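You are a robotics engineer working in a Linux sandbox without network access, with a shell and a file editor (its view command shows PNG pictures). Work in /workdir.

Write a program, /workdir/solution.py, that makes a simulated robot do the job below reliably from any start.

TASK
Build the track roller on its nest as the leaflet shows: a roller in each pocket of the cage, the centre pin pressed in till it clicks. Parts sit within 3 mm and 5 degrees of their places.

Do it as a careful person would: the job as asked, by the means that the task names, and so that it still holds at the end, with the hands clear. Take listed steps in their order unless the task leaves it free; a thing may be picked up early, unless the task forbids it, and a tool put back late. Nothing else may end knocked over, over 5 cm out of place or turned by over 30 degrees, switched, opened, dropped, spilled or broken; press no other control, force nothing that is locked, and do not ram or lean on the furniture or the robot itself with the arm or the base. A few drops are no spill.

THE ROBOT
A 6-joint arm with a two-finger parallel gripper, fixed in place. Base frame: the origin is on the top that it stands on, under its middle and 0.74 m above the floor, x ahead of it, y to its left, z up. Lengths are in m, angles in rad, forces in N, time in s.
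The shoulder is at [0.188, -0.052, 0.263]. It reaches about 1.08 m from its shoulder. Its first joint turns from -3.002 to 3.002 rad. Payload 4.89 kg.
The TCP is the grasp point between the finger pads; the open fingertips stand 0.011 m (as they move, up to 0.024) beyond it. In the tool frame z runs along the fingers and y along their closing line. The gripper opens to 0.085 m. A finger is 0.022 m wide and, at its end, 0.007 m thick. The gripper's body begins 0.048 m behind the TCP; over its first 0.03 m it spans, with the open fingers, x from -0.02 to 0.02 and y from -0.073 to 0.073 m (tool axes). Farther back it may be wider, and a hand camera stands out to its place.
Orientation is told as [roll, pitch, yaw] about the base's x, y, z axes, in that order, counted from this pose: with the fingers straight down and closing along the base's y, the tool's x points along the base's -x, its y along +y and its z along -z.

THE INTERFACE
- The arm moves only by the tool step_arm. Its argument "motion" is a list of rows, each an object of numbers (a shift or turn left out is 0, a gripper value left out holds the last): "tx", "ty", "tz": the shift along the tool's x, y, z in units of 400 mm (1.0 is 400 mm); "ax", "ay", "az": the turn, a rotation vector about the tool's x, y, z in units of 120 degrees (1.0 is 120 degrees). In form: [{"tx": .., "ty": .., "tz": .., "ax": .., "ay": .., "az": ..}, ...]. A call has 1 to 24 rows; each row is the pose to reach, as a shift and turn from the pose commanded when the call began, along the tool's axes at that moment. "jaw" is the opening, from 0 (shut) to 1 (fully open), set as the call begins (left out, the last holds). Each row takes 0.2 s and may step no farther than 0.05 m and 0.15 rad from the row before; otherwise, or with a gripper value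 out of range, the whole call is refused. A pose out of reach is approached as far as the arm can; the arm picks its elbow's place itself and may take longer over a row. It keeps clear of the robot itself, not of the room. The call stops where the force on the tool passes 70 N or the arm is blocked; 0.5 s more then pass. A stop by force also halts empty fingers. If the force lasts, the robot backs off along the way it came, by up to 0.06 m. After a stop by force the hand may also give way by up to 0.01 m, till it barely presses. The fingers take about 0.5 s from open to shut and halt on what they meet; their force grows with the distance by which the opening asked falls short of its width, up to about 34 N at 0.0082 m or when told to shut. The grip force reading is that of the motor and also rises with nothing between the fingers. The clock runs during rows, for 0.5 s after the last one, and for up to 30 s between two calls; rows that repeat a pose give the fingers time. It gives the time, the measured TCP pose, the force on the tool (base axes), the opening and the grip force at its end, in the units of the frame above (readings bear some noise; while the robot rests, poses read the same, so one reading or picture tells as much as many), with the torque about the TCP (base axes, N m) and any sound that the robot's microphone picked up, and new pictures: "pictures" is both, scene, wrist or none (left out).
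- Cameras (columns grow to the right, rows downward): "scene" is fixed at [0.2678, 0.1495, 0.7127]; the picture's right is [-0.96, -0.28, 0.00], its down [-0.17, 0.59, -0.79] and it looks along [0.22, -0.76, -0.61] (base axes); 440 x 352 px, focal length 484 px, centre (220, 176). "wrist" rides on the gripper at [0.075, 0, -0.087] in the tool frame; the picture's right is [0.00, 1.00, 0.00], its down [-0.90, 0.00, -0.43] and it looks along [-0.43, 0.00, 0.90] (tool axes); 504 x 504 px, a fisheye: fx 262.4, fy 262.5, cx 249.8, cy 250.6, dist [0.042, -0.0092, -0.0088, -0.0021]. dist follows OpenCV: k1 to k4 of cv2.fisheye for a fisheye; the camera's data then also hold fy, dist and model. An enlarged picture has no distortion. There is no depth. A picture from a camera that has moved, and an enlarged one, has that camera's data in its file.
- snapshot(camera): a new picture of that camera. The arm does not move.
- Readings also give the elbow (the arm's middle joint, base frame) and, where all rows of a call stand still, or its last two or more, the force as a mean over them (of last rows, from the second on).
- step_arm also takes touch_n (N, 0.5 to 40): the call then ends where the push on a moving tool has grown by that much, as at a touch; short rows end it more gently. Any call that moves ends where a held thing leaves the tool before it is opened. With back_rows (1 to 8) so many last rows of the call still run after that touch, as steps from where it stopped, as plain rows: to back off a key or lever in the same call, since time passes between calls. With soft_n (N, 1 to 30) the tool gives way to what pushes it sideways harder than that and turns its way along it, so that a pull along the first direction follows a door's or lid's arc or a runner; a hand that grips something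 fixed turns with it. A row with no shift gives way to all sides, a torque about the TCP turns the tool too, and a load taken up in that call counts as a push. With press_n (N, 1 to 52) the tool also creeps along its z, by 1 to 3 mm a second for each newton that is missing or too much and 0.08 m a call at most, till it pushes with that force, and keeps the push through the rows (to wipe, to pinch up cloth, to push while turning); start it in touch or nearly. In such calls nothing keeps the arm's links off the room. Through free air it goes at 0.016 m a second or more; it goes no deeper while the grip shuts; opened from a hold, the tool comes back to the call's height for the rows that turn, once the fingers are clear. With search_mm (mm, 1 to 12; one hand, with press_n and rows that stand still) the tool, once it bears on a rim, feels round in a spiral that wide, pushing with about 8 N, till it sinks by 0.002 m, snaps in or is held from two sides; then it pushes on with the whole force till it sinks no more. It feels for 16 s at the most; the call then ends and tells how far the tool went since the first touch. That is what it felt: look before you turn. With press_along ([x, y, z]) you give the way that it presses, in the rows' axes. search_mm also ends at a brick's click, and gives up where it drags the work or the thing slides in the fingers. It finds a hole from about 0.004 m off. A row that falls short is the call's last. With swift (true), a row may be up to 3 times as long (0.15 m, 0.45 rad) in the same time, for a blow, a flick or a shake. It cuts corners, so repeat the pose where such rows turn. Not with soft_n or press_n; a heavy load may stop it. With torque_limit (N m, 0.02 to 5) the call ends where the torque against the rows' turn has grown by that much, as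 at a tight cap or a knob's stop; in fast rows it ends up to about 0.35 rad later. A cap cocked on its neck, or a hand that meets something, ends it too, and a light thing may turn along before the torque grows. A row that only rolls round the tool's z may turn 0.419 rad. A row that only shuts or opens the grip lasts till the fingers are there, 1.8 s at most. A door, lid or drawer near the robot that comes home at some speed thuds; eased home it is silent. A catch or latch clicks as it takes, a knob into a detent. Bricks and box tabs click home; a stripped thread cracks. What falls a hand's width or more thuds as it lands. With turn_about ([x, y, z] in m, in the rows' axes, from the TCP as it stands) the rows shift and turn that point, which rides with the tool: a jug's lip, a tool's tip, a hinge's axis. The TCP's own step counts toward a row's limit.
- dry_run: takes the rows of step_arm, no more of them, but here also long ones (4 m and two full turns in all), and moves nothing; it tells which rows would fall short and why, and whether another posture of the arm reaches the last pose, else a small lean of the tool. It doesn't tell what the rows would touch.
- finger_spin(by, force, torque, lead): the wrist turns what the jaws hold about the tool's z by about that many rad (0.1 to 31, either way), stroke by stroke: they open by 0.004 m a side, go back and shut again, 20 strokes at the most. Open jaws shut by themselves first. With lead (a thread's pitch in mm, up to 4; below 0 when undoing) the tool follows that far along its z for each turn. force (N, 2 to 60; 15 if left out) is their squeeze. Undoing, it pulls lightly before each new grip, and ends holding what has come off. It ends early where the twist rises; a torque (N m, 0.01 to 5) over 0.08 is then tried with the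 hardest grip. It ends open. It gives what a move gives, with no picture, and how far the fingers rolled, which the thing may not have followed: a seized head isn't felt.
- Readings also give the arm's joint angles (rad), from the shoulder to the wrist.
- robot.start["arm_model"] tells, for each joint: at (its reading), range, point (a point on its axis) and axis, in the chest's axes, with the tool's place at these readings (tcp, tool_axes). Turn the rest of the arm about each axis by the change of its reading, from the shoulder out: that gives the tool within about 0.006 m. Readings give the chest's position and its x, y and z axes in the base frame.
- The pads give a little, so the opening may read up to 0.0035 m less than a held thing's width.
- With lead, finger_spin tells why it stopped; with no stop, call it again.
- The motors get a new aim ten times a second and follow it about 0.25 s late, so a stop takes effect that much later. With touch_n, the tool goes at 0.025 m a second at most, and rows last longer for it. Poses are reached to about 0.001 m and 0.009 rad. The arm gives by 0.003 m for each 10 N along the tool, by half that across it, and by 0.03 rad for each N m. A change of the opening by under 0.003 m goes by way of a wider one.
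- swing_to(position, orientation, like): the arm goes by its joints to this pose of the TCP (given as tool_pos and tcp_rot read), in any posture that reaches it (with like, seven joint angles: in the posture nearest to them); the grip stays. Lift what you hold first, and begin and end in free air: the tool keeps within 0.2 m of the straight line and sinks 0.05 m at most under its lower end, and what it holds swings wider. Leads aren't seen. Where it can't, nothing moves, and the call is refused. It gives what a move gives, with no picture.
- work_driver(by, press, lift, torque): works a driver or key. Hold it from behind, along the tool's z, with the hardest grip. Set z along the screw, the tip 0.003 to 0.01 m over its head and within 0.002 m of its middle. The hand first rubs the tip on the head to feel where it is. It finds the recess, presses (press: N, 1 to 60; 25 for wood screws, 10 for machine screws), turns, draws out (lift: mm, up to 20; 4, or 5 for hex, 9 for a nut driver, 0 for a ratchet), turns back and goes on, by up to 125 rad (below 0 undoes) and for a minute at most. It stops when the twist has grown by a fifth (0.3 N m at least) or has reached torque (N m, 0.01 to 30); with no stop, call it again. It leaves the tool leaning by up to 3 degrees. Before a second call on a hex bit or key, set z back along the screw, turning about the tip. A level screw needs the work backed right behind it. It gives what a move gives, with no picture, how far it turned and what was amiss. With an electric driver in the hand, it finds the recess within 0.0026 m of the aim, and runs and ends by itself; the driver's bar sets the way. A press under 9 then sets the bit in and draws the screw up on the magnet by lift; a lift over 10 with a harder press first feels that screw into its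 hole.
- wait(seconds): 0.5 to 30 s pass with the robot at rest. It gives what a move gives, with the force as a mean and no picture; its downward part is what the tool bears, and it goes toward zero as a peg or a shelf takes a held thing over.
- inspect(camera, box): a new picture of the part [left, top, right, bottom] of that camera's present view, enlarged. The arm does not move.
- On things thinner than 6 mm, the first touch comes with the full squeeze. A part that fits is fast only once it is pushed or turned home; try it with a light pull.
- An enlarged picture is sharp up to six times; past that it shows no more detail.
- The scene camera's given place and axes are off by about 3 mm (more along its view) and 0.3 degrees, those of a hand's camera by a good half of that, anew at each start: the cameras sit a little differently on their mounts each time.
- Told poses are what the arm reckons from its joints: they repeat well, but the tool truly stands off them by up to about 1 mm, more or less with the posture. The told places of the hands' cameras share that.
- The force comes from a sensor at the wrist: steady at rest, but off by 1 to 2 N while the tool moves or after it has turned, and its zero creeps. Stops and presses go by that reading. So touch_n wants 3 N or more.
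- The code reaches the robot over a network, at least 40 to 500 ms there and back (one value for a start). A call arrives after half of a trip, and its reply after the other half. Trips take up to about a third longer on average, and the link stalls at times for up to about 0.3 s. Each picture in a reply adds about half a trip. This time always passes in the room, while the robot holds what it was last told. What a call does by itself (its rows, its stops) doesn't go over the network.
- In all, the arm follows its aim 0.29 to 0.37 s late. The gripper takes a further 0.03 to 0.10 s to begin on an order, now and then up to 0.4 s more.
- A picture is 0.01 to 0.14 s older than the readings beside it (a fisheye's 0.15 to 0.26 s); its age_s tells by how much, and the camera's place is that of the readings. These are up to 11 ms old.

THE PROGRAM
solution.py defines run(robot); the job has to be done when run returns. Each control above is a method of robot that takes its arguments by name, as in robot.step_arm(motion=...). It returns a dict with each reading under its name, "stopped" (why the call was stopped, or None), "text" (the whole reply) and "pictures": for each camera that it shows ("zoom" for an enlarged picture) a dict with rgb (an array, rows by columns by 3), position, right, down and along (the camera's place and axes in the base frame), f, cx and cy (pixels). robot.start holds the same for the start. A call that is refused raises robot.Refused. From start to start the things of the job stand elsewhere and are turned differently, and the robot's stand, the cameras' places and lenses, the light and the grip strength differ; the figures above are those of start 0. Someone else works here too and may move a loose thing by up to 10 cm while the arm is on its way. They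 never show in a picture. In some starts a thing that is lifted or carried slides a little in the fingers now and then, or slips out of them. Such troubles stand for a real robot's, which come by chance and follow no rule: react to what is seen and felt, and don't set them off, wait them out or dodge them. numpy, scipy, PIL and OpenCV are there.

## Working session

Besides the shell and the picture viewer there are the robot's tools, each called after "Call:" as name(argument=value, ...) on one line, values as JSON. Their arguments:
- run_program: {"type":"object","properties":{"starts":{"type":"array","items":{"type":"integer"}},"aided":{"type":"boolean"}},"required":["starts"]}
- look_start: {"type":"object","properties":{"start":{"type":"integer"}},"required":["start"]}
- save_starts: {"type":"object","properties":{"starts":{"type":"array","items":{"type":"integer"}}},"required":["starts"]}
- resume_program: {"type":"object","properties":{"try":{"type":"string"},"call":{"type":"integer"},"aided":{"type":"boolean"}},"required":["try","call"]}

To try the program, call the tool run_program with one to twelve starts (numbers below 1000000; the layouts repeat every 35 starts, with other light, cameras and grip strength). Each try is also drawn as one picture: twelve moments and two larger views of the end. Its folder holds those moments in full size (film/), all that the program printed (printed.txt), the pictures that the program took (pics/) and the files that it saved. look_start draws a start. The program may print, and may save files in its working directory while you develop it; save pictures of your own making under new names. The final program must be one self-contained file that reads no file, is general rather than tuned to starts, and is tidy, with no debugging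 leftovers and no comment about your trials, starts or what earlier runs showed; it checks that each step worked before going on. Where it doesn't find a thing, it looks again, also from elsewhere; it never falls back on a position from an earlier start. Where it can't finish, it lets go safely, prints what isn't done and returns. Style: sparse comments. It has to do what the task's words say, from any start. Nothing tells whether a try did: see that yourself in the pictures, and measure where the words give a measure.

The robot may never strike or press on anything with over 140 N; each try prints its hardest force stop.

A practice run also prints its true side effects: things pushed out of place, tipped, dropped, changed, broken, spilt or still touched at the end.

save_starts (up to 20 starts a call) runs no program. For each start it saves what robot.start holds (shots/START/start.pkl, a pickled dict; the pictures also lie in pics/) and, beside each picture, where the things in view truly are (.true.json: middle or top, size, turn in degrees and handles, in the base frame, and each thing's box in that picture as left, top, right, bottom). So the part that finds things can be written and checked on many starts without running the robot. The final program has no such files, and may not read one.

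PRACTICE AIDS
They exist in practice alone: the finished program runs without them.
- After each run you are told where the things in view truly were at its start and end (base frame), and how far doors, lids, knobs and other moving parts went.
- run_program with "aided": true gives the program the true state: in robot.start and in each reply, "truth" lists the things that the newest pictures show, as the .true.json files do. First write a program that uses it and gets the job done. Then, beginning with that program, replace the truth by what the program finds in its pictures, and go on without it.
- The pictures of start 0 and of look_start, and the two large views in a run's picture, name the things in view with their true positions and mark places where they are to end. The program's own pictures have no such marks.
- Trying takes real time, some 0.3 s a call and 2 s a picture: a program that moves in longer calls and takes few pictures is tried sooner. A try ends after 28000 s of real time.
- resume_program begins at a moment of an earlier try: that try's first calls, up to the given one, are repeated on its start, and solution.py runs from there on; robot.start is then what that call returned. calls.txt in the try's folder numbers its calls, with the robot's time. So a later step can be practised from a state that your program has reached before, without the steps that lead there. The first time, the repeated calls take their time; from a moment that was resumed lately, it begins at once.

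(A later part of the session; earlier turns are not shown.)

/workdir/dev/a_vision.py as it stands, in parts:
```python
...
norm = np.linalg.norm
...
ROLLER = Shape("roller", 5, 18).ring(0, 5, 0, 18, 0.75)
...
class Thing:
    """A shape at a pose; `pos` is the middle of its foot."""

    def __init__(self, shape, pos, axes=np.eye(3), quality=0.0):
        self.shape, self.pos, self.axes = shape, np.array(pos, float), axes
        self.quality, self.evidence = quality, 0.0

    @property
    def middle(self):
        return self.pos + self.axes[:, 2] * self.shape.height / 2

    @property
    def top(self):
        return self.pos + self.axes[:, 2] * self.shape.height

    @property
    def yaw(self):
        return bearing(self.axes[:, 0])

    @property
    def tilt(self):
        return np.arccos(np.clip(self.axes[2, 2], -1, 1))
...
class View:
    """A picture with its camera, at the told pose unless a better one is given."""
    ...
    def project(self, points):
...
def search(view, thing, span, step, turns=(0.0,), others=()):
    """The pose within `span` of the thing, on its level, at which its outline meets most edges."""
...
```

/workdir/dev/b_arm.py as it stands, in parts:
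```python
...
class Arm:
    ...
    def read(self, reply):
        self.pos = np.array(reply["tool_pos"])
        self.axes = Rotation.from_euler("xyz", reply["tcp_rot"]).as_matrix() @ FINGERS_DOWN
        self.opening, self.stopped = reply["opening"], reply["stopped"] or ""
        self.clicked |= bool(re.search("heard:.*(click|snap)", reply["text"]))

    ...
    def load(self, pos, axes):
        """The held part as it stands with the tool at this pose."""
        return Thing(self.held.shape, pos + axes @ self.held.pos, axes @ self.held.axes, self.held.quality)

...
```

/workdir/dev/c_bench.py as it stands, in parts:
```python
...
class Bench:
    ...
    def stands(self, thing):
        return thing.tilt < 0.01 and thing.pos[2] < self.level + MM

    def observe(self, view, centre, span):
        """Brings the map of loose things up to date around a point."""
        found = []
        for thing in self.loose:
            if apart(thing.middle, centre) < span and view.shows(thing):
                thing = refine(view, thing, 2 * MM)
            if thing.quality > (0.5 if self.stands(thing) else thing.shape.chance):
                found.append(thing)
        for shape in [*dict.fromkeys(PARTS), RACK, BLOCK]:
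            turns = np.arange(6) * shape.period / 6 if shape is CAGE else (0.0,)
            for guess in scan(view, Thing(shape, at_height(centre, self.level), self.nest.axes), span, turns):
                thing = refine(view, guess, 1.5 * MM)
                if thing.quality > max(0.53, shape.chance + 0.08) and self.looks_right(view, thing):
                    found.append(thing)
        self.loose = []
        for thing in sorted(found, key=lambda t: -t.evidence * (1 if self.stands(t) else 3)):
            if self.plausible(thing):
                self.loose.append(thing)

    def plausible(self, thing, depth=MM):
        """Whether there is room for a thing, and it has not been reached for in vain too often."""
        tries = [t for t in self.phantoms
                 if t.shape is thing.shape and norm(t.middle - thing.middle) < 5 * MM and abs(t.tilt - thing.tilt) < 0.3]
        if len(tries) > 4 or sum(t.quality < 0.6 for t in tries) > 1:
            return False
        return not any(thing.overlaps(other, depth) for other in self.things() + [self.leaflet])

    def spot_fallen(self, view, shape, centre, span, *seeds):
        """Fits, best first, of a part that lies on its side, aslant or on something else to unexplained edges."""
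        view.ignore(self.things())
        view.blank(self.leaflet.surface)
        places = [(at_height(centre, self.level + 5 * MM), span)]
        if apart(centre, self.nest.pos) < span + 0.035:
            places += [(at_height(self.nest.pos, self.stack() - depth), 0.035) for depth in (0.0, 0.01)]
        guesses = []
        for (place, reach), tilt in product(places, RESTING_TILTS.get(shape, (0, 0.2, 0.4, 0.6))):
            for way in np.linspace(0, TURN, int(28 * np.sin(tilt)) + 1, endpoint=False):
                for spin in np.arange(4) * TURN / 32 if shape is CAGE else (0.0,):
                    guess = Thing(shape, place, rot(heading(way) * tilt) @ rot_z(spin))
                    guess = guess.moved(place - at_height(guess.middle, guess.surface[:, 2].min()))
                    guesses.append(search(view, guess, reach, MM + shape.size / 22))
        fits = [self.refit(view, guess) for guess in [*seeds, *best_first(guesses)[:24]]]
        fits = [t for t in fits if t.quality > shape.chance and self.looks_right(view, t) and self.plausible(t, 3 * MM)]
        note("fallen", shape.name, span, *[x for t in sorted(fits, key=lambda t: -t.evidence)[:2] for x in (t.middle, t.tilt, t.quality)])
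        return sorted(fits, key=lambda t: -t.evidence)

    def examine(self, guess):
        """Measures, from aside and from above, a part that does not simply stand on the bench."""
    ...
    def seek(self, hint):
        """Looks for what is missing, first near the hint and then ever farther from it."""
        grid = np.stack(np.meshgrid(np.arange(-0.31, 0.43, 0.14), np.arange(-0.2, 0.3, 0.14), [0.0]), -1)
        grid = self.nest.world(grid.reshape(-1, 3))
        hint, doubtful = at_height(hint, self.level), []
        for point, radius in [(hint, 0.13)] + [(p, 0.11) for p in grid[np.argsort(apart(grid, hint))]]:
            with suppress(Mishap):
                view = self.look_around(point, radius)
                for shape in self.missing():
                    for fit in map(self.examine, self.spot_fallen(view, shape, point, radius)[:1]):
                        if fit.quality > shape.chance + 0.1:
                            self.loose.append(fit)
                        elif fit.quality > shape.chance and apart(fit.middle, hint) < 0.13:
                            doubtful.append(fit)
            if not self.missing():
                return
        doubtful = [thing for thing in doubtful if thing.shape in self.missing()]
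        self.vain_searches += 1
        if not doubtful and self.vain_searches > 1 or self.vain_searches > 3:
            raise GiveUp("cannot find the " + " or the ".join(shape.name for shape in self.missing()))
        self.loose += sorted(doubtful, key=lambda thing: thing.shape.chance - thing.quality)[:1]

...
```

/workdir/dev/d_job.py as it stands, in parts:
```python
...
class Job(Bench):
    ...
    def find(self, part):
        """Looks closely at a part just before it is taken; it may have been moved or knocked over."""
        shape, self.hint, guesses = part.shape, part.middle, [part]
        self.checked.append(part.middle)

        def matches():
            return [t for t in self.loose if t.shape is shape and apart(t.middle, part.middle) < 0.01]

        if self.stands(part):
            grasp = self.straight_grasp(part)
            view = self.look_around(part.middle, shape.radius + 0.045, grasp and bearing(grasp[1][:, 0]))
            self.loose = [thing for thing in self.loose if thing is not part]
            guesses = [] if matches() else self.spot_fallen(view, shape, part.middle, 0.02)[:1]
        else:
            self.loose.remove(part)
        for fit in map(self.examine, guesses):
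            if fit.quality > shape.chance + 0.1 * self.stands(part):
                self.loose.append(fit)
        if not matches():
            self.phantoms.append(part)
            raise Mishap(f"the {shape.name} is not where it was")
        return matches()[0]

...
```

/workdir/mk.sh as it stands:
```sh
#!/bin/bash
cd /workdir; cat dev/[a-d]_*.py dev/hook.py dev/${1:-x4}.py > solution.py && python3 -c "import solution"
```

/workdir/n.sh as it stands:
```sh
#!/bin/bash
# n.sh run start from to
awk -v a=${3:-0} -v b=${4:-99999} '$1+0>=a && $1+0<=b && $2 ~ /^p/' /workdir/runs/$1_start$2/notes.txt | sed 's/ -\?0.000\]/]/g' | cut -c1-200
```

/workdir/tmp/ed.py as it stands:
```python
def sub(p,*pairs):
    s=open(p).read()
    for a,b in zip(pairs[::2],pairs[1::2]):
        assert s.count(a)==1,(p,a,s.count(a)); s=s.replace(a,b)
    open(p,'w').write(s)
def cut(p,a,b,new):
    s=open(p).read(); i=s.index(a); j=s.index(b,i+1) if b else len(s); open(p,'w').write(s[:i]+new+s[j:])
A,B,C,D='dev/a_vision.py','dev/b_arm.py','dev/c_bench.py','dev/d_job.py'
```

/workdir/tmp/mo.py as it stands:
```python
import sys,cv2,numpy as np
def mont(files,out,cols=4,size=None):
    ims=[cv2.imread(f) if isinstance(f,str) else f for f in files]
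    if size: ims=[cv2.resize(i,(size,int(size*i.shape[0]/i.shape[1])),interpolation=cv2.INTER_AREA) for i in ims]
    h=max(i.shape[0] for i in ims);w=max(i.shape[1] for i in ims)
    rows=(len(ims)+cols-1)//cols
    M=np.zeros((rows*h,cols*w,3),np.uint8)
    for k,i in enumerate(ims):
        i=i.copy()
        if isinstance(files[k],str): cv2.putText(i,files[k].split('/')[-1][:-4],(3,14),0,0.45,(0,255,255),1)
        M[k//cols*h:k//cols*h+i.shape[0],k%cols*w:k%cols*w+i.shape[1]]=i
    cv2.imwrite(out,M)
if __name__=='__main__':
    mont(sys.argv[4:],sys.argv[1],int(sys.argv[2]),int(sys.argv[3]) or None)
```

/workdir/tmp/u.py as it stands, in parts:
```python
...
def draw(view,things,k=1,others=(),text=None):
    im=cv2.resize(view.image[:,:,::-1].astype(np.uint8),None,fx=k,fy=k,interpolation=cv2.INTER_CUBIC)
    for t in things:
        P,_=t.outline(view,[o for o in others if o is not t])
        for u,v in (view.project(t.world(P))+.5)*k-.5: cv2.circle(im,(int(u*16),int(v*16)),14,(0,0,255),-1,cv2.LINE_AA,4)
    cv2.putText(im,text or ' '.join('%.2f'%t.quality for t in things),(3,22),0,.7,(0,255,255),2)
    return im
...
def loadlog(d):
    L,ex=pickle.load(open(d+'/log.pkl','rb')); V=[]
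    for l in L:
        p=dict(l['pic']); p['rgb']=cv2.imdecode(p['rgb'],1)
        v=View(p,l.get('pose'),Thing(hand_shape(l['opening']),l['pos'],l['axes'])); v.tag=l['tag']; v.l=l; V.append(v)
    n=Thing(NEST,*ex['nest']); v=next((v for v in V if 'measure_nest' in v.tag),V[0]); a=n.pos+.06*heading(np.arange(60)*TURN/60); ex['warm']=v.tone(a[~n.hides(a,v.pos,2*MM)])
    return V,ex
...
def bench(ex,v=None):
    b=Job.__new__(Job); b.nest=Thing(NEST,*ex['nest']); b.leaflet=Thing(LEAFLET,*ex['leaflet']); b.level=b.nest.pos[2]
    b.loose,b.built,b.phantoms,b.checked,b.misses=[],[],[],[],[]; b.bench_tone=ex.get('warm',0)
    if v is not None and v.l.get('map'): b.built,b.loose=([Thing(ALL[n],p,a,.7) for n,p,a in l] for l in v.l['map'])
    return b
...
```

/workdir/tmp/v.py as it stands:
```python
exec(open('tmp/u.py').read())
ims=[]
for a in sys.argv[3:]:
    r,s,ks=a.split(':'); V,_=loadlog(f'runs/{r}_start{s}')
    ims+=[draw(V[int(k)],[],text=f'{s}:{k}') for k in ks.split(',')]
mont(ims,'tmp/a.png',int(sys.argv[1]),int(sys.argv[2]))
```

View /workdir/tmp/a.png

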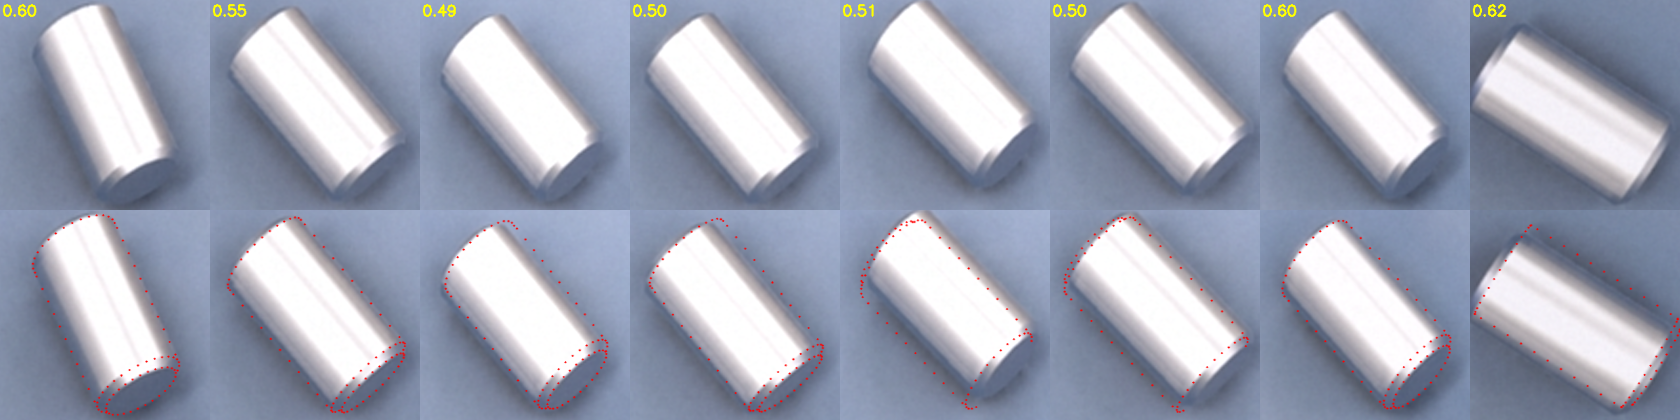

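```bash
cd /workdir && grep -h " examine " runs/0{16,17,18,19,20,21,22,23,24,26}*/notes.txt | awk '{print $4}' | sort | uniq -c; cat > tmp/t23.py <<'E'
exec(open('tmp/u.py').read())
import os,re as _re
note=lambda *a:None
out=[]
for f in sorted(glob.glob('runs/0[12]*/notes.txt')):
    d=os.path.dirname(f); s=int(d.split('start')[1])
    L=[l for l in open(f) if ' examine roller' in l]
    if not L or d.startswith('runs/023'): continue
    try: V,ex=loadlog(d)
    except Exception as e: print(d,e); continue
    if not V[-1].l.get('map'): continue
    last=None
    for l in L:
        k=int(l.split()[1][1:]); p=np.array(_re.search(r'\[(.*?)\]',l).group(1).split(),float)
        if last is not None and norm(p-last)<.003: continue
        last=p
        v=V[k]; b=bench(ex,v); it=iter([V[k-1],V[k]]); b.look_at=lambda *a,**k: next(it)
        ROLLER.chance=.3; g=b.spot_fallen(v,ROLLER,p,.012); ROLLER.chance=.5
        if not g: continue
        t=b.examine(g[0])
        out.append((d,k,t.pos,t.axes,t.quality,V[k-1].l,V[k].l,ex)); print(d,k,'%.2f %.2f'%(t.tilt,t.quality),flush=True)
pickle.dump(out,open('tmp/exam.pkl','wb'))
E
timeout 570 python3 tmp/t23.py | awk '{printf "%s:%s %s %s | ", substr($1,6),$2,$3,$4}'
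```

```text
     31 centre
      6 flat
     10 inner
    104 roller
      8 stepped
016_start17:43 0.00 0.86 | 016_start17:66 1.58 0.64 | 016_start17:75 1.57 0.76 | 016_start17:79 1.57 0.80 | 016_start17:107 1.57 0.73 | 016_start32:78 0.00 0.80 | 016_start33:61 0.00 0.77 | 016_start34:68 1.58 0.71 | 016_start34:78 1.62 0.71 | 016_start34:115 1.61 0.67 | 016_start34:118 1.57 0.67 | 020_start11:33 1.94 0.28 | 020_start11:35 1.57 0.61 | 020_start11:37 1.57 0.30 | 020_start11:39 1.57 0.66 | 020_start11:41 1.57 0.67 | 020_start11:76 1.57 0.58 | 020_start12:59 0.00 0.81 | 020_start12:100 1.57 0.61 | 020_start14:27 1.63 0.33 | 020_start14:74 0.00 0.84 | 020_start14:91 1.57 0.57 | 020_start17:40 1.57 0.33 | 020_start34:65 1.57 0.67 | 020_start39:16 1.57 0.50 | 020_start39:71 1.73 0.31 | 022_start0:16 1.57 0.73 | 022_start16:50 1.57 0.68 | 022_start16:62 1.57 0.36 | 022_start16:92 2.03 0.30 | 022_start4:20 1.57 0.68 | 022_start4:24 1.57 0.53 | 022_start4:38 1.57 0.64 | 022_start4:46 1.57 0.61 | 022_start4:48 1.57 0.64 | 022_start4:54 1.57 0.67 | 022_start4:58 1.57 0.66 | 022_start4:91 1.57 0.68 | 022_start4:95 1.57 0.66 | 022_start7:30 1.57 0.71 | 022_start7:35 1.57 0.64 | 022_start7:51 1.57 0.66 | 022_start7:55 1.57 0.63 | 024_start0:2 1.57 0.76 | 024_start0:16 1.57 0.75 | 024_start0:20 1.57 0.73 | 026_start39:2 1.57 0.57 | 026_start39:29 0.00 0.32 | 026_start39:36 1.57 0.49 | 026_start39:40 1.57 0.61 | 026_start39:44 1.57 0.66 | grep: runs/017*/notes.txt: No such file or directory
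grep: runs/018*/notes.txt: No such file or directory
```

```bash
cd /workdir && cat > tmp/t24.py <<'E'
exec(open('tmp/u.py').read())
ims=[]
for d,k,p,a,q,l0,l,ex in sorted(pickle.load(open('tmp/exam.pkl','rb')),key=lambda e:e[4])[:21]:
    pic=dict(l['pic']); pic['rgb']=cv2.imdecode(pic['rgb'],1); v=View(pic,l['pose']); t=Thing(ROLLER,p,a,q)
    u,w=(v.project(t.middle[None])[0]*2).astype(int); im=cv2.copyMakeBorder(draw(v,[t],2),200,200,200,200,0)[w:w+400,u:u+400]; im=cv2.resize(im,(220,220),interpolation=cv2.INTER_AREA)
    cv2.putText(im,'%.2f %s:%d'%(q,d[6:].replace('start',''),k),(3,18),0,.55,(0,255,255),2); ims.append(im)
cv2.imwrite('tmp/a.png',np.vstack([np.hstack(ims[i:i+7]) for i in (0,7,14)]))
E
python3 tmp/t24.py; grep -h " examine [cfis]" runs/0{19,20,22}*/notes.txt | cut -c1-100 | awk '{printf "%s %s| ",$4,$0}' | sed -E 's/[0-9]+ p[0-9]+ examine [a-z ]+//g; s/\[[^]|]*\]//g' | cut -c1-2500
```

```text
centre  1.45 0.56  1.45 0.55 [0.659 0.067 | centre  1.42 0.57  1.42 0.56 [0.658 0.067 | centre  1.42 0.57  1.42 0.57 [0.414 -0| centre  1.42 0.54  1.42 0.54 [0.414 -0| centre  1.42 0.57  1.42 0.58 [0.402 -0| centre  1.41 0.64  1.41 0.64 [0.403 -0| centre  1.41 0.60  1.41 0.60 [0.402 -0| flat  0.26 0.70  0.27 0.71 [0.56| flat  0.26 0.76  0.27 0.75 [0.56| stepped  0.50 0.75  0.50 0.75 [0.| stepped  0.50 0.76  0.50 0.76 [0.| inner  0.00 0.84  0.00 0.84 [0.637 -0.| inner  0.00 0.83  0.00 0.82 [0.637 -0.| stepped  0.33 0.71  0.33 0.70 [0.| stepped  0.34 0.71  0.34 0.71 [0.| inner  1.58 0.62  1.58 0.62 [0.680 -0.2| inner  1.57 0.58  1.56 0.63 [0.681 -0.2| inner  1.56 0.60  1.55 0.59 [0.659 -0.2| inner  1.56 0.67  1.56 0.67 [0.639 -0.4| inner  1.56 0.68  1.56 0.68 [0.639 -0.4| centre  1.43 0.68  1.43 0.67 [0.507 -0.| centre  1.43 0.69  1.43 0.68 [0.507 -0.| inner  1.62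 0.32  1.56 0.62 [0.712 0.030 | inner  1.56 0.62  1.63 0.31 [0.713 0.031 | stepped  0.23 0.76  0.23 0.76 [0.| stepped  0.21 0.74  0.21 0.74 [0.| centre  1.43 0.59  1.43 0.60 [0.750 -0.5| centre  1.43 0.61  1.43 0.61 [0.750 -0.5| centre  1.43 0.61  1.43 0.60 [0.724 -0.5| centre  1.43 0.60  1.43 0.60 [0.724 -0.5| centre  1.43 0.60  1.43 0.61 [0.707 -0.5| centre  1.43 0.64  1.43 0.64 [0.707 -0.5| centre  1.45 0.57  1.44 0.58 [0.632 -0.6| centre  1.44 0.58  1.44 0.57 [0.633 -0.6| centre  1.30 0.00  1.39 0.00| centre  1.43 0.58  1.43 0.59 [0.736 -0.7| centre  1.43 0.59  1.43 0.59 [0.736 -0.7| centre  1.43 0.65  1.43 0.64 [0.705 -0.5| centre  1.43 0.59  1.43 0.59 [0.909 -0.5| centre  1.43 0.57  1.43 0.58 [0.909 -0.5| centre  1.43 0.64  1.43 0.64 [0.822 -0.4| centre  1.43 0.57  1.43 0.56 [0.999 0.240 | centre  1.43 0.56  1.43 0.55 [0.999 0.240 | centre  1.43 0.59  1.43 0.61 [0.895 0.216 | centre  1.43 0.57  1.43 0.56 [1.005 0.105 | centre  1.43 0.57  1.43 0.57 [1.005 0.105 | 
```

View /workdir/tmp/a.png

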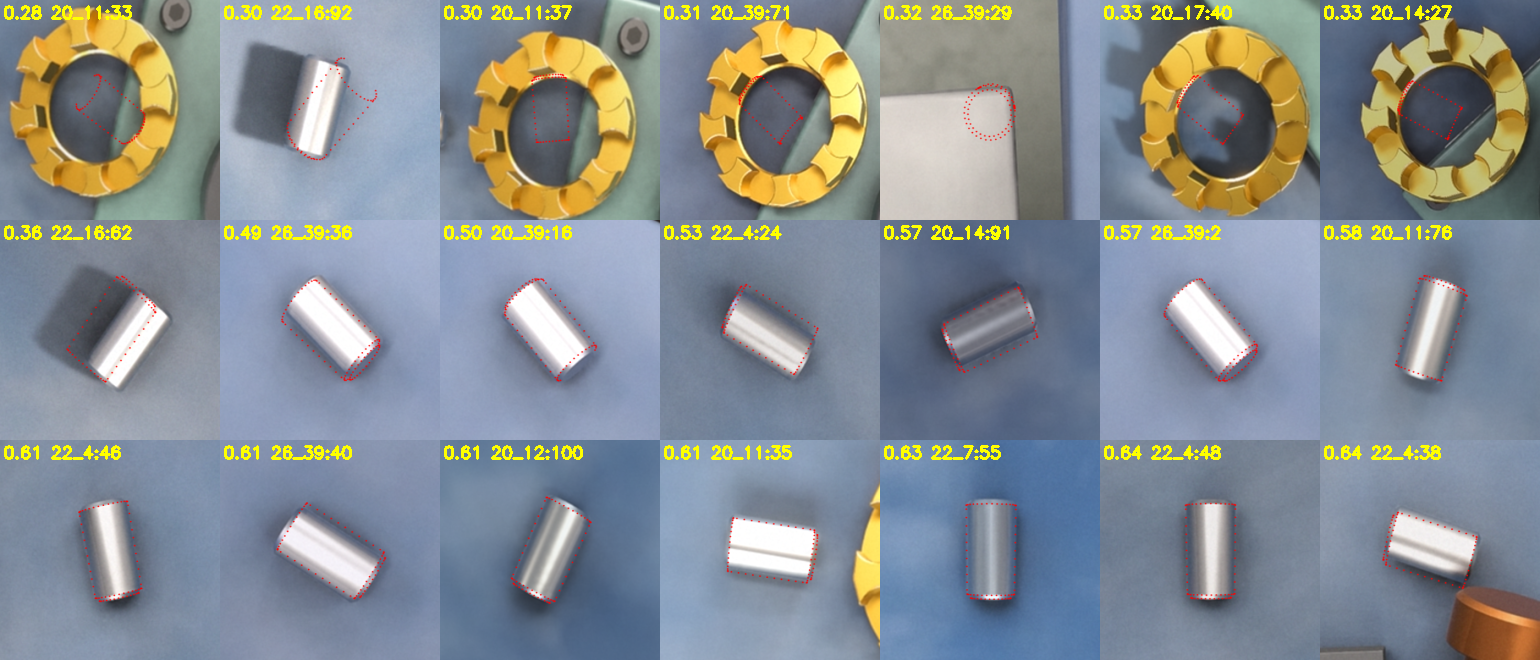

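```bash
cd /workdir && cat > tmp/e.py <<'E'
exec(open('tmp/ed.py').read())
sub(A,'''    @property
    def surface(self):''','''    @property
    def margin(self):
        """By how much its fit beats mere clutter; polished flanks show but faintly on a lying part."""
        return self.quality - (min(self.shape.chance, 0.4) if self.tilt > 1.3 else self.shape.chance)

    @property
    def surface(self):''')
sub(C,'if thing.quality > (0.5 if self.stands(thing) else thing.shape.chance):','if thing.quality > 0.5 or thing.margin > 0 and not self.stands(thing):',
'sum(t.quality < 0.6 for t in tries)','sum(t.margin < 0.12 for t in tries)',
'if fit.quality > shape.chance + 0.1:','if fit.margin > 0.1:','elif fit.quality > shape.chance and','elif fit.margin > 0 and',
'key=lambda thing: thing.shape.chance - thing.quality','key=lambda thing: -thing.margin',
'if t.quality > shape.chance and self.looks_right','if t.margin > 0.05 * (t.tilt > 1.3) and self.looks_right')
sub(C,'if t.margin > 0.05 * (t.tilt > 1.3) and self.looks_right','if t.quality > shape.chance and self.looks_right')
sub(D,'if fit.quality > shape.chance + 0.1 * self.stands(part):','if fit.margin > 0.1 * self.stands(part):')
E
python3 tmp/e.py; grep -n "chance" dev/[a-d]_*.py | cut -c1-150; cat dev/x8.py; ./mk.sh x8
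```

```text
dev/a_vision.py:88:        self.chance = 0.3 + 1 / radius  # the quality of fit that mere clutter can reach
dev/a_vision.py:210:        return self.quality - (min(self.shape.chance, 0.4) if self.tilt > 1.3 else self.shape.chance)
dev/c_bench.py:205:                if thing.quality > max(0.53, shape.chance + 0.08) and self.looks_right(view, thing):
dev/c_bench.py:235:        fits = [t for t in fits if t.quality > shape.chance and self.looks_right(view, t) and self.plausible(t, 3 * MM)]
def topple(b, shape, rng):
    arm = b.arm; L = 0.72
    parts = [t for t in b.loose if t.shape is shape]; part = b.find(max(parts, key=lambda t: apart(t.pos, arm.model.shoulder)))
    pt = np.array([-0.005, 0, tip_length(2 * shape.radius)])
    b.take(part, *b.best_grasp(part, [(0, part.pos + (shape.height - 0.01) * UP - a @ pt, a) for a in (attitude(y, L) for y in np.arange(24) * TURN / 24)]))
    line = np.arange(-0.4, 0.4, 0.02); spots = np.stack(np.meshgrid(line[abs(line) < 0.33], line[(line > -0.17) & (line < 0.14)], [0.0]), -1).reshape(-1, 3)
    spots = b.nest.world(spots); gaps = np.min([t.distance(spots + 5 * MM * UP) for t in b.things() + [b.leaflet]], 0); d = apart(spots, arm.model.shoulder)
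    for spot in rng.permutation(spots[(gaps > 0.04) & (d > 0.92) & (d < 1.03)]):
        axes = attitude(bearing(spot - arm.model.shoulder), L); pos = spot - axes @ arm.held.pos
        if b.clearance(pos, axes, 0.04) > 0.025: break
    b.carry(pos + SAFE_HEIGHT * UP, axes); arm.feel(pos[2] - MM, 3 * MM); arm.release(); b.hint = spot
    way = heading(bearing(spot - arm.model.shoulder) + rng.choice([-1, 1]) * rng.uniform(0.6, 2.4))
    p = spot + (shape.height - 0.006) * UP - axes @ [-0.011, 0, tip_length(0)]
    arm.move(at_height(p - (shape.radius + 0.02) * way, arm.aim[2]), jaw=0.0); arm.move(at_height(arm.aim, p[2]), stride=0.01); arm.move(p + 0.008 * way, stride=0.012); arm.rise_clear()
    note('TOPPLE', shape.name, spot, apart(spot, arm.model.shoulder))
def run(robot):
    b = Job(robot); t0 = time.time(); ROBOT.append(robot); arm = b.arm
    rng = np.random.default_rng(int(abs(robot.start['tool_pos'][0]) * 1e4) + 1)
    out = []
    try:
        b.explore()
        for shape in [ROLLER, PIN, ROLLER, PIN, ROLLER]:
            dropped, steps = False, 0
            while steps < 10:
                steps += 1
                try:
                    if arm.held or b.missing() or b.awkward(): b.advance()
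                    elif dropped or not all(b.stands(t) for t in b.loose): break
                    else: topple(b, shape, rng); dropped = True; steps = 0
                except Mishap as m:
                    note('MISHAP', m)
                    if 'slipped' in str(m): b.hint = arm.pos; arm.rise_clear()
            out.append((shape.name[:3], steps, all(b.stands(t) for t in b.loose)))
    except Exception as e:
        note(traceback.format_exc()); print('FAIL', repr(e))
    try: b.withdraw(); b.travel(*b.vantage(b.nest.top, 0.1, None, 0)); b.arm.look()
    except Exception as e: print(repr(e))
    print(out, round(time.time() - t0), round(time.process_time()), [n.split(' ', 3)[0] + ' ' + n.split(' ', 3)[3] for n in NOTES if 'MISHAP' in n][:8])
    save_log(nest=(b.nest.pos, b.nest.axes), leaflet=(b.leaflet.pos, b.leaflet.axes))
```

Call:
run_program(starts=[7,16,22,29], aided=true)

```text
start 7: the program ran to its end; ended at 1285 s after 359 calls; force stops 0; side effects: none; picture: runs/027_start7/film.png
truly, at the start (base frame, m): stepped side plate middle [1.061, 0.074, 0.005], turned 172.0 degrees; roller cage middle [0.816, 0.082, 0.005], turned -167.0 degrees; inner ring middle [0.808, 0.206, 0.01], turned 124.0 degrees; outer ring middle [0.713, 0.238, 0.011], turned -83.0 degrees; flat side plate middle [0.713, -0.009, 0.004], turned -81.0 degrees; bearing roller middle [0.549, 0.141, 0.009], turned 176.0 degrees; bearing roller middle [0.723, 0.06, 0.009], turned 78.0 degrees; bearing roller middle [0.608, -0.001, 0.009], turned 95.0 degrees; bearing roller middle [0.41, 0.003, 0.009], turned -50.0 degrees; bearing roller middle [0.767, -0.012, 0.009], turned -175.0 degrees; bearing roller middle [0.823, 0.138, 0.009], turned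 -139.0 degrees; bearing roller middle [0.449, 0.169, 0.009], turned 105.0 degrees; bearing roller middle [0.59, 0.166, 0.009], turned -106.0 degrees; centre pin middle [0.65, 0.199, 0.022], turned -81.0 degrees; spacer sleeve middle [0.269, 0.102, 0.006], turned 0.0 degrees
truly, at the end (base frame, m): stepped side plate middle [0.941, 0.052, 0.005], turned 172.0 degrees; roller cage middle [0.816, 0.082, 0.005], turned -167.0 degrees; inner ring middle [0.808, 0.206, 0.01], turned 124.0 degrees; outer ring middle [0.713, 0.238, 0.011], turned -83.0 degrees; flat side plate middle [0.713, -0.009, 0.004], turned -81.0 degrees; bearing roller middle [0.549, 0.141, 0.009], turned 176.0 degrees; bearing roller middle [0.723, 0.06, 0.009], turned 78.0 degrees; bearing roller middle [0.608, -0.001, 0.009], turned 95.0 degrees; bearing roller middle [0.41, 0.003, 0.009], turned -50.0 degrees; bearing roller middle [0.767, -0.012, 0.009], turned -175.0 degrees; bearing roller middle [0.926, 0.156, 0.009], turned 67.0 degrees; bearing roller middle [0.449, 0.169, 0.009], turned 105.0 degrees; bearing roller middle [0.59, 0.166, 0.009], turned -106.0 degrees; centre pin middle [0.919, 0.201, 0.011], turned 65.0 degrees; leaflet middle [0.774, 0.385, 0.133], turned 1.0 degrees
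FAIL GiveUp('cannot find the centre pin')
[('rol', 4, True), ('cen', 3, True), ('rol', 4, True)] 1649 510 ['243 the centre pin slipped out', '612 the centre pin slipped out']

start 16: the program ran to its end; ended at 967 s after 267 calls; force stops 0; side effects: none; picture: runs/027_start16/film.png
truly, at the start (base frame, m): stepped side plate middle [0.576, -0.435, 0.005], turned -46.0 degrees; roller cage middle [0.326, -0.289, 0.005], turned 5.0 degrees; inner ring middle [0.696, -0.526, 0.01], turned 65.0 degrees; outer ring middle [0.353, -0.391, 0.011], turned 141.0 degrees; flat side plate middle [0.646, -0.356, 0.004], turned -63.0 degrees; bearing roller middle [0.74, -0.725, 0.009], turned 126.0 degrees; bearing roller middle [0.785, -0.501, 0.009], turned 0.0 degrees; bearing roller middle [0.499, -0.65, 0.009], turned 72.0 degrees; bearing roller middle [0.611, -0.686, 0.009], turned 33.0 degrees; bearing roller middle [0.673, -0.427, 0.009], turned 47.0 degrees; bearing roller middle [0.736, -0.554, 0.009], turned -140.0 degrees; bearing roller middle [0.476, -0.616, 0.009], turned -22.0 degrees; bearing roller middle [0.48, -0.431, 0.009], turned -125.0 degrees; centre pin middle [0.74, -0.8, 0.022], turned 66.0 degrees; leaflet middle [0.348, -0.728, 0.133], turned 141.0 degrees
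truly, at the end (base frame, m): stepped side plate middle [0.576, -0.435, 0.005], turned -46.0 degrees; roller cage middle [0.326, -0.289, 0.005], turned 5.0 degrees; inner ring middle [0.696, -0.526, 0.01], turned 65.0 degrees; outer ring middle [0.353, -0.391, 0.011], turned 141.0 degrees; flat side plate middle [0.646, -0.356, 0.004], turned -63.0 degrees; bearing roller middle [0.635, -0.645, 0.009], turned 126.0 degrees; bearing roller middle [0.784, -0.496, 0.009], turned -44.0 degrees; bearing roller middle [0.499, -0.65, 0.009], turned 72.0 degrees; bearing roller middle [0.611, -0.686, 0.009], turned 33.0 degrees; bearing roller middle [0.673, -0.427, 0.009], turned 47.0 degrees; bearing roller middle [0.736, -0.554, 0.009], turned -140.0 degrees; bearing roller middle [0.476, -0.616, 0.009], turned -22.0 degrees; bearing roller middle [0.48, -0.431, 0.009], turned -125.0 degrees; centre pin middle [0.498, -0.406, 0.022], turned -170.0 degrees; leaflet middle [0.348, -0.728, 0.133], turned 141.0 degrees
FAIL GiveUp('cannot find the centre pin')
[('rol', 5, True)] 1335 481 ['308 the centre pin slipped out']

start 22: the program ran to its end; ended at 1162 s after 375 calls; force stops 0; side effects: none; picture: runs/027_start22/film.png
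truly, at the start (base frame, m): stepped side plate middle [0.497, -0.506, 0.005], turned 96.0 degrees; roller cage middle [0.33, -0.463, 0.005], turned 23.0 degrees; inner ring middle [0.364, -0.304, 0.01], turned 155.0 degrees; outer ring middle [0.231, -0.493, 0.011], turned 61.0 degrees; flat side plate middle [0.274, -0.617, 0.004], turned 122.0 degrees; bearing roller middle [0.353, -0.68, 0.009], turned -25.0 degrees; bearing roller middle [0.659, -0.622, 0.009], turned -100.0 degrees; bearing roller middle [0.442, -0.386, 0.009], turned -70.0 degrees; bearing roller middle [0.643, -0.656, 0.009], turned 177.0 degrees; bearing roller middle [0.326, -0.541, 0.009], turned -67.0 degrees; bearing roller middle [0.48, -0.587, 0.009], turned -80.0 degrees; bearing roller middle [0.531, -0.806, 0.009], turned -128.0 degrees; bearing roller middle [0.388, -0.495, 0.009], turned -6.0 degrees; centre pin middle [0.536, -0.861, 0.022], turned 169.0 degrees
truly, at the end (base frame, m): stepped side plate middle [0.497, -0.506, 0.005], turned 96.0 degrees; roller cage middle [0.33, -0.463, 0.005], turned 23.0 degrees; inner ring middle [0.364, -0.304, 0.01], turned 155.0 degrees; outer ring middle [0.231, -0.493, 0.011], turned 61.0 degrees; flat side plate middle [0.274, -0.617, 0.004], turned 122.0 degrees; bearing roller middle [0.353, -0.68, 0.009], turned -25.0 degrees; bearing roller middle [0.64, -0.605, 0.009], turned 127.0 degrees; bearing roller middle [0.442, -0.386, 0.009], turned -70.0 degrees; bearing roller middle [0.458, -0.679, 0.009], turned 131.0 degrees; bearing roller middle [0.326, -0.541, 0.009], turned -67.0 degrees; bearing roller middle [0.48, -0.587, 0.009], turned -80.0 degrees; bearing roller middle [0.394, -0.744, 0.009], turned -128.0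 degrees; bearing roller middle [0.388, -0.495, 0.009], turned -6.0 degrees; centre pin middle [0.416, -0.808, 0.011], turned -70.0 degrees; leaflet middle [0.174, -0.783, 0.133], turned 133.0 degrees; belt pulley middle [0.674, -0.91, 0.007], turned 135.0 degrees
FAIL GiveUp('cannot find the centre pin')
[('rol', 5, True), ('cen', 6, True), ('rol', 4, True)] 1579 513 ['187 the roller slipped out', '486 the centre pin slipped out', '552 the centre pin slipped out']

start 29: the program ran to its end; ended at 937 s after 327 calls; force stops 0; side effects: none; picture: runs/027_start29/film.png
truly, at the start (base frame, m): stepped side plate middle [0.497, -0.429, 0.005], turned -130.0 degrees; roller cage middle [0.51, -0.315, 0.005], turned -4.0 degrees; inner ring middle [0.384, -0.547, 0.01], turned -77.0 degrees; outer ring middle [0.284, -0.362, 0.011], turned 53.0 degrees; flat side plate middle [0.387, -0.27, 0.004], turned -110.0 degrees; bearing roller middle [0.537, -0.482, 0.009], turned 90.0 degrees; bearing roller middle [0.379, -0.403, 0.009], turned -106.0 degrees; bearing roller middle [0.681, -0.519, 0.009], turned 36.0 degrees; bearing roller middle [0.565, -0.507, 0.009], turned -2.0 degrees; bearing roller middle [0.739, -0.679, 0.009], turned 84.0 degrees; bearing roller middle [0.625, -0.465, 0.009], turned 138.0 degrees; bearing roller middle [0.809, -0.568, 0.009], turned 141.0 degrees; bearing roller middle [0.409, -0.427, 0.009], turned -11.0 degrees; centre pin middle [0.437, -0.389, 0.022], turned -139.0 degrees; leaflet middle [0.221, -0.641, 0.133], turned 122.0 degrees
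truly, at the end (base frame, m): stepped side plate middle [0.497, -0.429, 0.005], turned -130.0 degrees; roller cage middle [0.51, -0.315, 0.005], turned -4.0 degrees; inner ring middle [0.384, -0.547, 0.01], turned -77.0 degrees; outer ring middle [0.284, -0.362, 0.011], turned 53.0 degrees; flat side plate middle [0.387, -0.27, 0.004], turned -110.0 degrees; bearing roller middle [0.537, -0.482, 0.009], turned 90.0 degrees; bearing roller middle [0.379, -0.403, 0.009], turned -106.0 degrees; bearing roller middle [0.681, -0.519, 0.009], turned 36.0 degrees; bearing roller middle [0.565, -0.507, 0.009], turned -2.0 degrees; bearing roller middle [0.465, -0.652, 0.009], turned -104.0 degrees; bearing roller middle [0.625, -0.465, 0.009], turned 138.0 degrees; bearing roller middle [0.73, -0.493, 0.009], turned 66.0 degrees; bearing roller middle [0.409, -0.427, 0.009], turned -11.0 degrees; centre pin middle [0.731, -0.556, 0.022], turned -48.0 degrees; leaflet middle [0.221, -0.641, 0.133], turned 122.0 degrees; belt pulley middle [0.745, -0.839, 0.007], turned 135.0 degrees
[('rol', 4, True), ('cen', 3, True), ('rol', 4, True), ('cen', 4, True), ('rol', 6, True)] 1163 224 ['286 the fingers missed the roller']
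```

```bash
cd /workdir && ./n.sh 027 7 590 680 | cut -c1-170; echo; ./n.sh 027 16 280 360| cut -c1-170; echo; ./n.sh 027 22 | grep -n "TOPPLE\|MISHAP" | tail -4;  ./n.sh 027 22 | grep -A8 "TOPPLE cen" | tail -9 | cut -c1-170; grep -A5 touch runs/027_start29/notes.txt | cut -c1-420 | head -8
```

```text
612 p46 STOP stopped in row 8: the held thing left the tool; the commanded pose is now the measured one [0.902 0.201 0.099] 0.0000
612 p46 MISHAP the centre pin slipped out
617 p47 fallen centre pin 0.1300 [0.918 0.198 0.022] 1.3030 0.4692 [0.918 0.198 0.017] 1.0124 0.4670
632 p49 fallen centre pin 0.0150 [0.921 0.199 0.028] 1.4129 0.4356
632 p49 examine centre pin [0.919 0.201 0.011] 1.41 0.00 [0.919 0.198 0.012] 1.32 0.00
636 p50 fallen centre pin 0.1100 [0.921 0.202 0.023] 1.1031 0.4661 [0.923 0.201 0.027] 1.4438 0.4335
649 p52 fallen centre pin 0.0150 [0.920 0.200 0.024] 1.2293 0.4415 [0.920 0.200 0.024] 1.2301 0.4404
649 p52 examine centre pin [0.919 0.201 0.011] 1.45 0.00 [0.919 0.201 0.011] 1.45 0.00 [0.920 0.201 0.012] 1.35 0.00
654 p53 fallen centre pin 0.1100 [0.913 0.199 0.020] 0.9973 0.5001 [0.912 0.200 0.022] 0.0665 0.4683
667 p55 fallen centre pin 0.0150 [0.918 0.201 0.018] 0.9903 0.4071
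667 p55 examine centre pin [0.918 0.201 0.018] 0.98 0.34 [0.917 0.199 0.018] 0.97 0.25
672 p56 fallen centre pin 0.1100

282 p27 fallen centre pin 0.0150 [0.787 -0.584 0.010] 1.4363 0.5812 [0.787 -0.584 0.010] 1.4303 0.5773
282 p27 examine centre pin [0.787 -0.584 0.010] 1.43 0.54 [0.787 -0.584 0.010] 1.43 0.55 [0.787 -0.584 0.010] 1.43 0.55 [0.787 -0.584 0.010] 1.43 0.54
290 p29 fallen centre pin 0.0150 [0.787 -0.584 0.010] 1.4303 0.5648 [0.787 -0.584 0.010] 1.4304 0.5610
290 p29 examine centre pin [0.787 -0.584 0.010] 1.43 0.55 [0.787 -0.584 0.010] 1.43 0.55 [0.787 -0.584 0.010] 1.43 0.55 [0.787 -0.584 0.010] 1.43 0.55
290 p29 rearrange centre pin [0.787 -0.584 0.010] 1.4300 0.5506 0.8800
308 p29 STOP stopped in row 10: the held thing left the tool; the commanded pose is now the measured one [0.496 -0.382 0.306] 0.0000
308 p29 SOUND heard: thud
308 p29 MISHAP the centre pin slipped out
312 p30 fallen centre pin 0.1300 [0.498 -0.401 0.021] 0.0000 0.4465
328 p32 fallen centre pin 0.0150
328 p32 examine centre pin [0.498 -0.403 0.021] 0.00 0.22 [0.498 -0.403 0.021] 0.00 0.22
332 p33 fallen centre pin 0.1100 [0.503 -0.409 0.022] 0.0637 0.4408
345 p35 fallen centre pin 0.0150
345 p35 examine centre pin [0.499 -0.409 0.021] 0.00 0.25 [0.503 -0.408 0.021] 0.00 0.21
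349 p36 fallen centre pin 0.1100 [0.504 -0.414 0.016] 1.0945 0.4269 [0.494 -0.406 0.016] 1.7587 0.4175

19:227 p23 TOPPLE centre pin [0.550 -0.836] 0.9690
38:396 p36 TOPPLE roller [0.536 -0.878] 0.9990
51:486 p44 MISHAP the centre pin slipped out
63:552 p51 MISHAP the centre pin slipped out
227 p23 TOPPLE centre pin [0.550 -0.836] 0.9690
229 p24 fallen centre pin 0.1300 [0.577 -0.826 0.011] 1.4383 0.6494 [0.577 -0.826 0.011] 1.4423 0.6487
246 p26 fallen centre pin 0.0150 [0.577 -0.826 0.011] 1.4314 0.5786
246 p26 examine centre pin [0.577 -0.826 0.011] 1.43 0.57 [0.577 -0.826 0.011] 1.43 0.57
252 p27 fallen roller 0.0200 [0.447 -0.697 0.005] 1.5465 0.7124 [0.447 -0.697 0.005] 1.6064 0.6635
257 p29 fallen roller 0.0150 [0.447 -0.697 0.005] 1.5915 0.6603 [0.447 -0.696 0.005] 1.5907 0.6517
257 p29 examine roller [0.447 -0.696 0.005] 1.57 0.62 [0.447 -0.696 0.005] 1.57 0.62 [0.447 -0.696 0.005] 1.57 0.59 [0.447 -0.696 0.005] 1.57 0.66
264 p31 fallen centre pin 0.0150 [0.577 -0.826 0.011] 1.4466 0.7043 [0.577 -0.826 0.011] 1.4458 0.6993
264 p31 examine centre pin [0.577 -0.826 0.011] 1.43 0.67 [0.577 -0.826 0.011] 1.43 0.66 [0.577 -0.826 0.011] 1.43 0.67 [0.577 -0.826 0.011] 1.43 0.66
```

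```bash
cd /workdir && ./n.sh 027 22 550 600 | cut -c1-170; ./n.sh 027 29 260 300 | cut -c1-170; python3 tmp/v.py 4 400 027:7:47,48,49 027:16:30,31,32 027:22:52,53,54
```

```text
552 p51 STOP stopped in row 9: the held thing left the tool; the commanded pose is now the measured one [0.436 -0.806 0.133] 0.0000
552 p51 MISHAP the centre pin slipped out
556 p52 fallen centre pin 0.1300
568 p53 fallen centre pin 0.1100 [0.422 -0.805 0.031] 1.2370 0.3960
579 p55 fallen centre pin 0.0150
579 p55 examine centre pin [0.417 -0.808 0.012] 1.34 0.00
588 p56 fallen centre pin 0.1100
598 p57 fallen centre pin 0.1100
265 p23 put down True -0.1590 True [-0.124 -0.375 -0.100]
274 p24 rearrange roller [0.809 -0.568 0.009] 0.0000 0.8694 0.1600
286 p24 MISHAP the fingers missed the roller
287 p25 fallen roller 0.1300 [0.762 -0.650 0.006] 1.4164 0.6996 [0.759 -0.649 0.006] 1.4186 0.6602
300 p27 fallen roller 0.0150 [0.760 -0.650 0.005] 1.5934 0.5910 [0.761 -0.651 0.005] 1.5555 0.5584
300 p27 examine roller [0.761 -0.651 0.005] 1.57 0.57 [0.760 -0.650 0.005] 1.57 0.59 [0.760 -0.650 0.005] 1.57 0.64 [0.761 -0.651 0.005] 1.57 0.58
```

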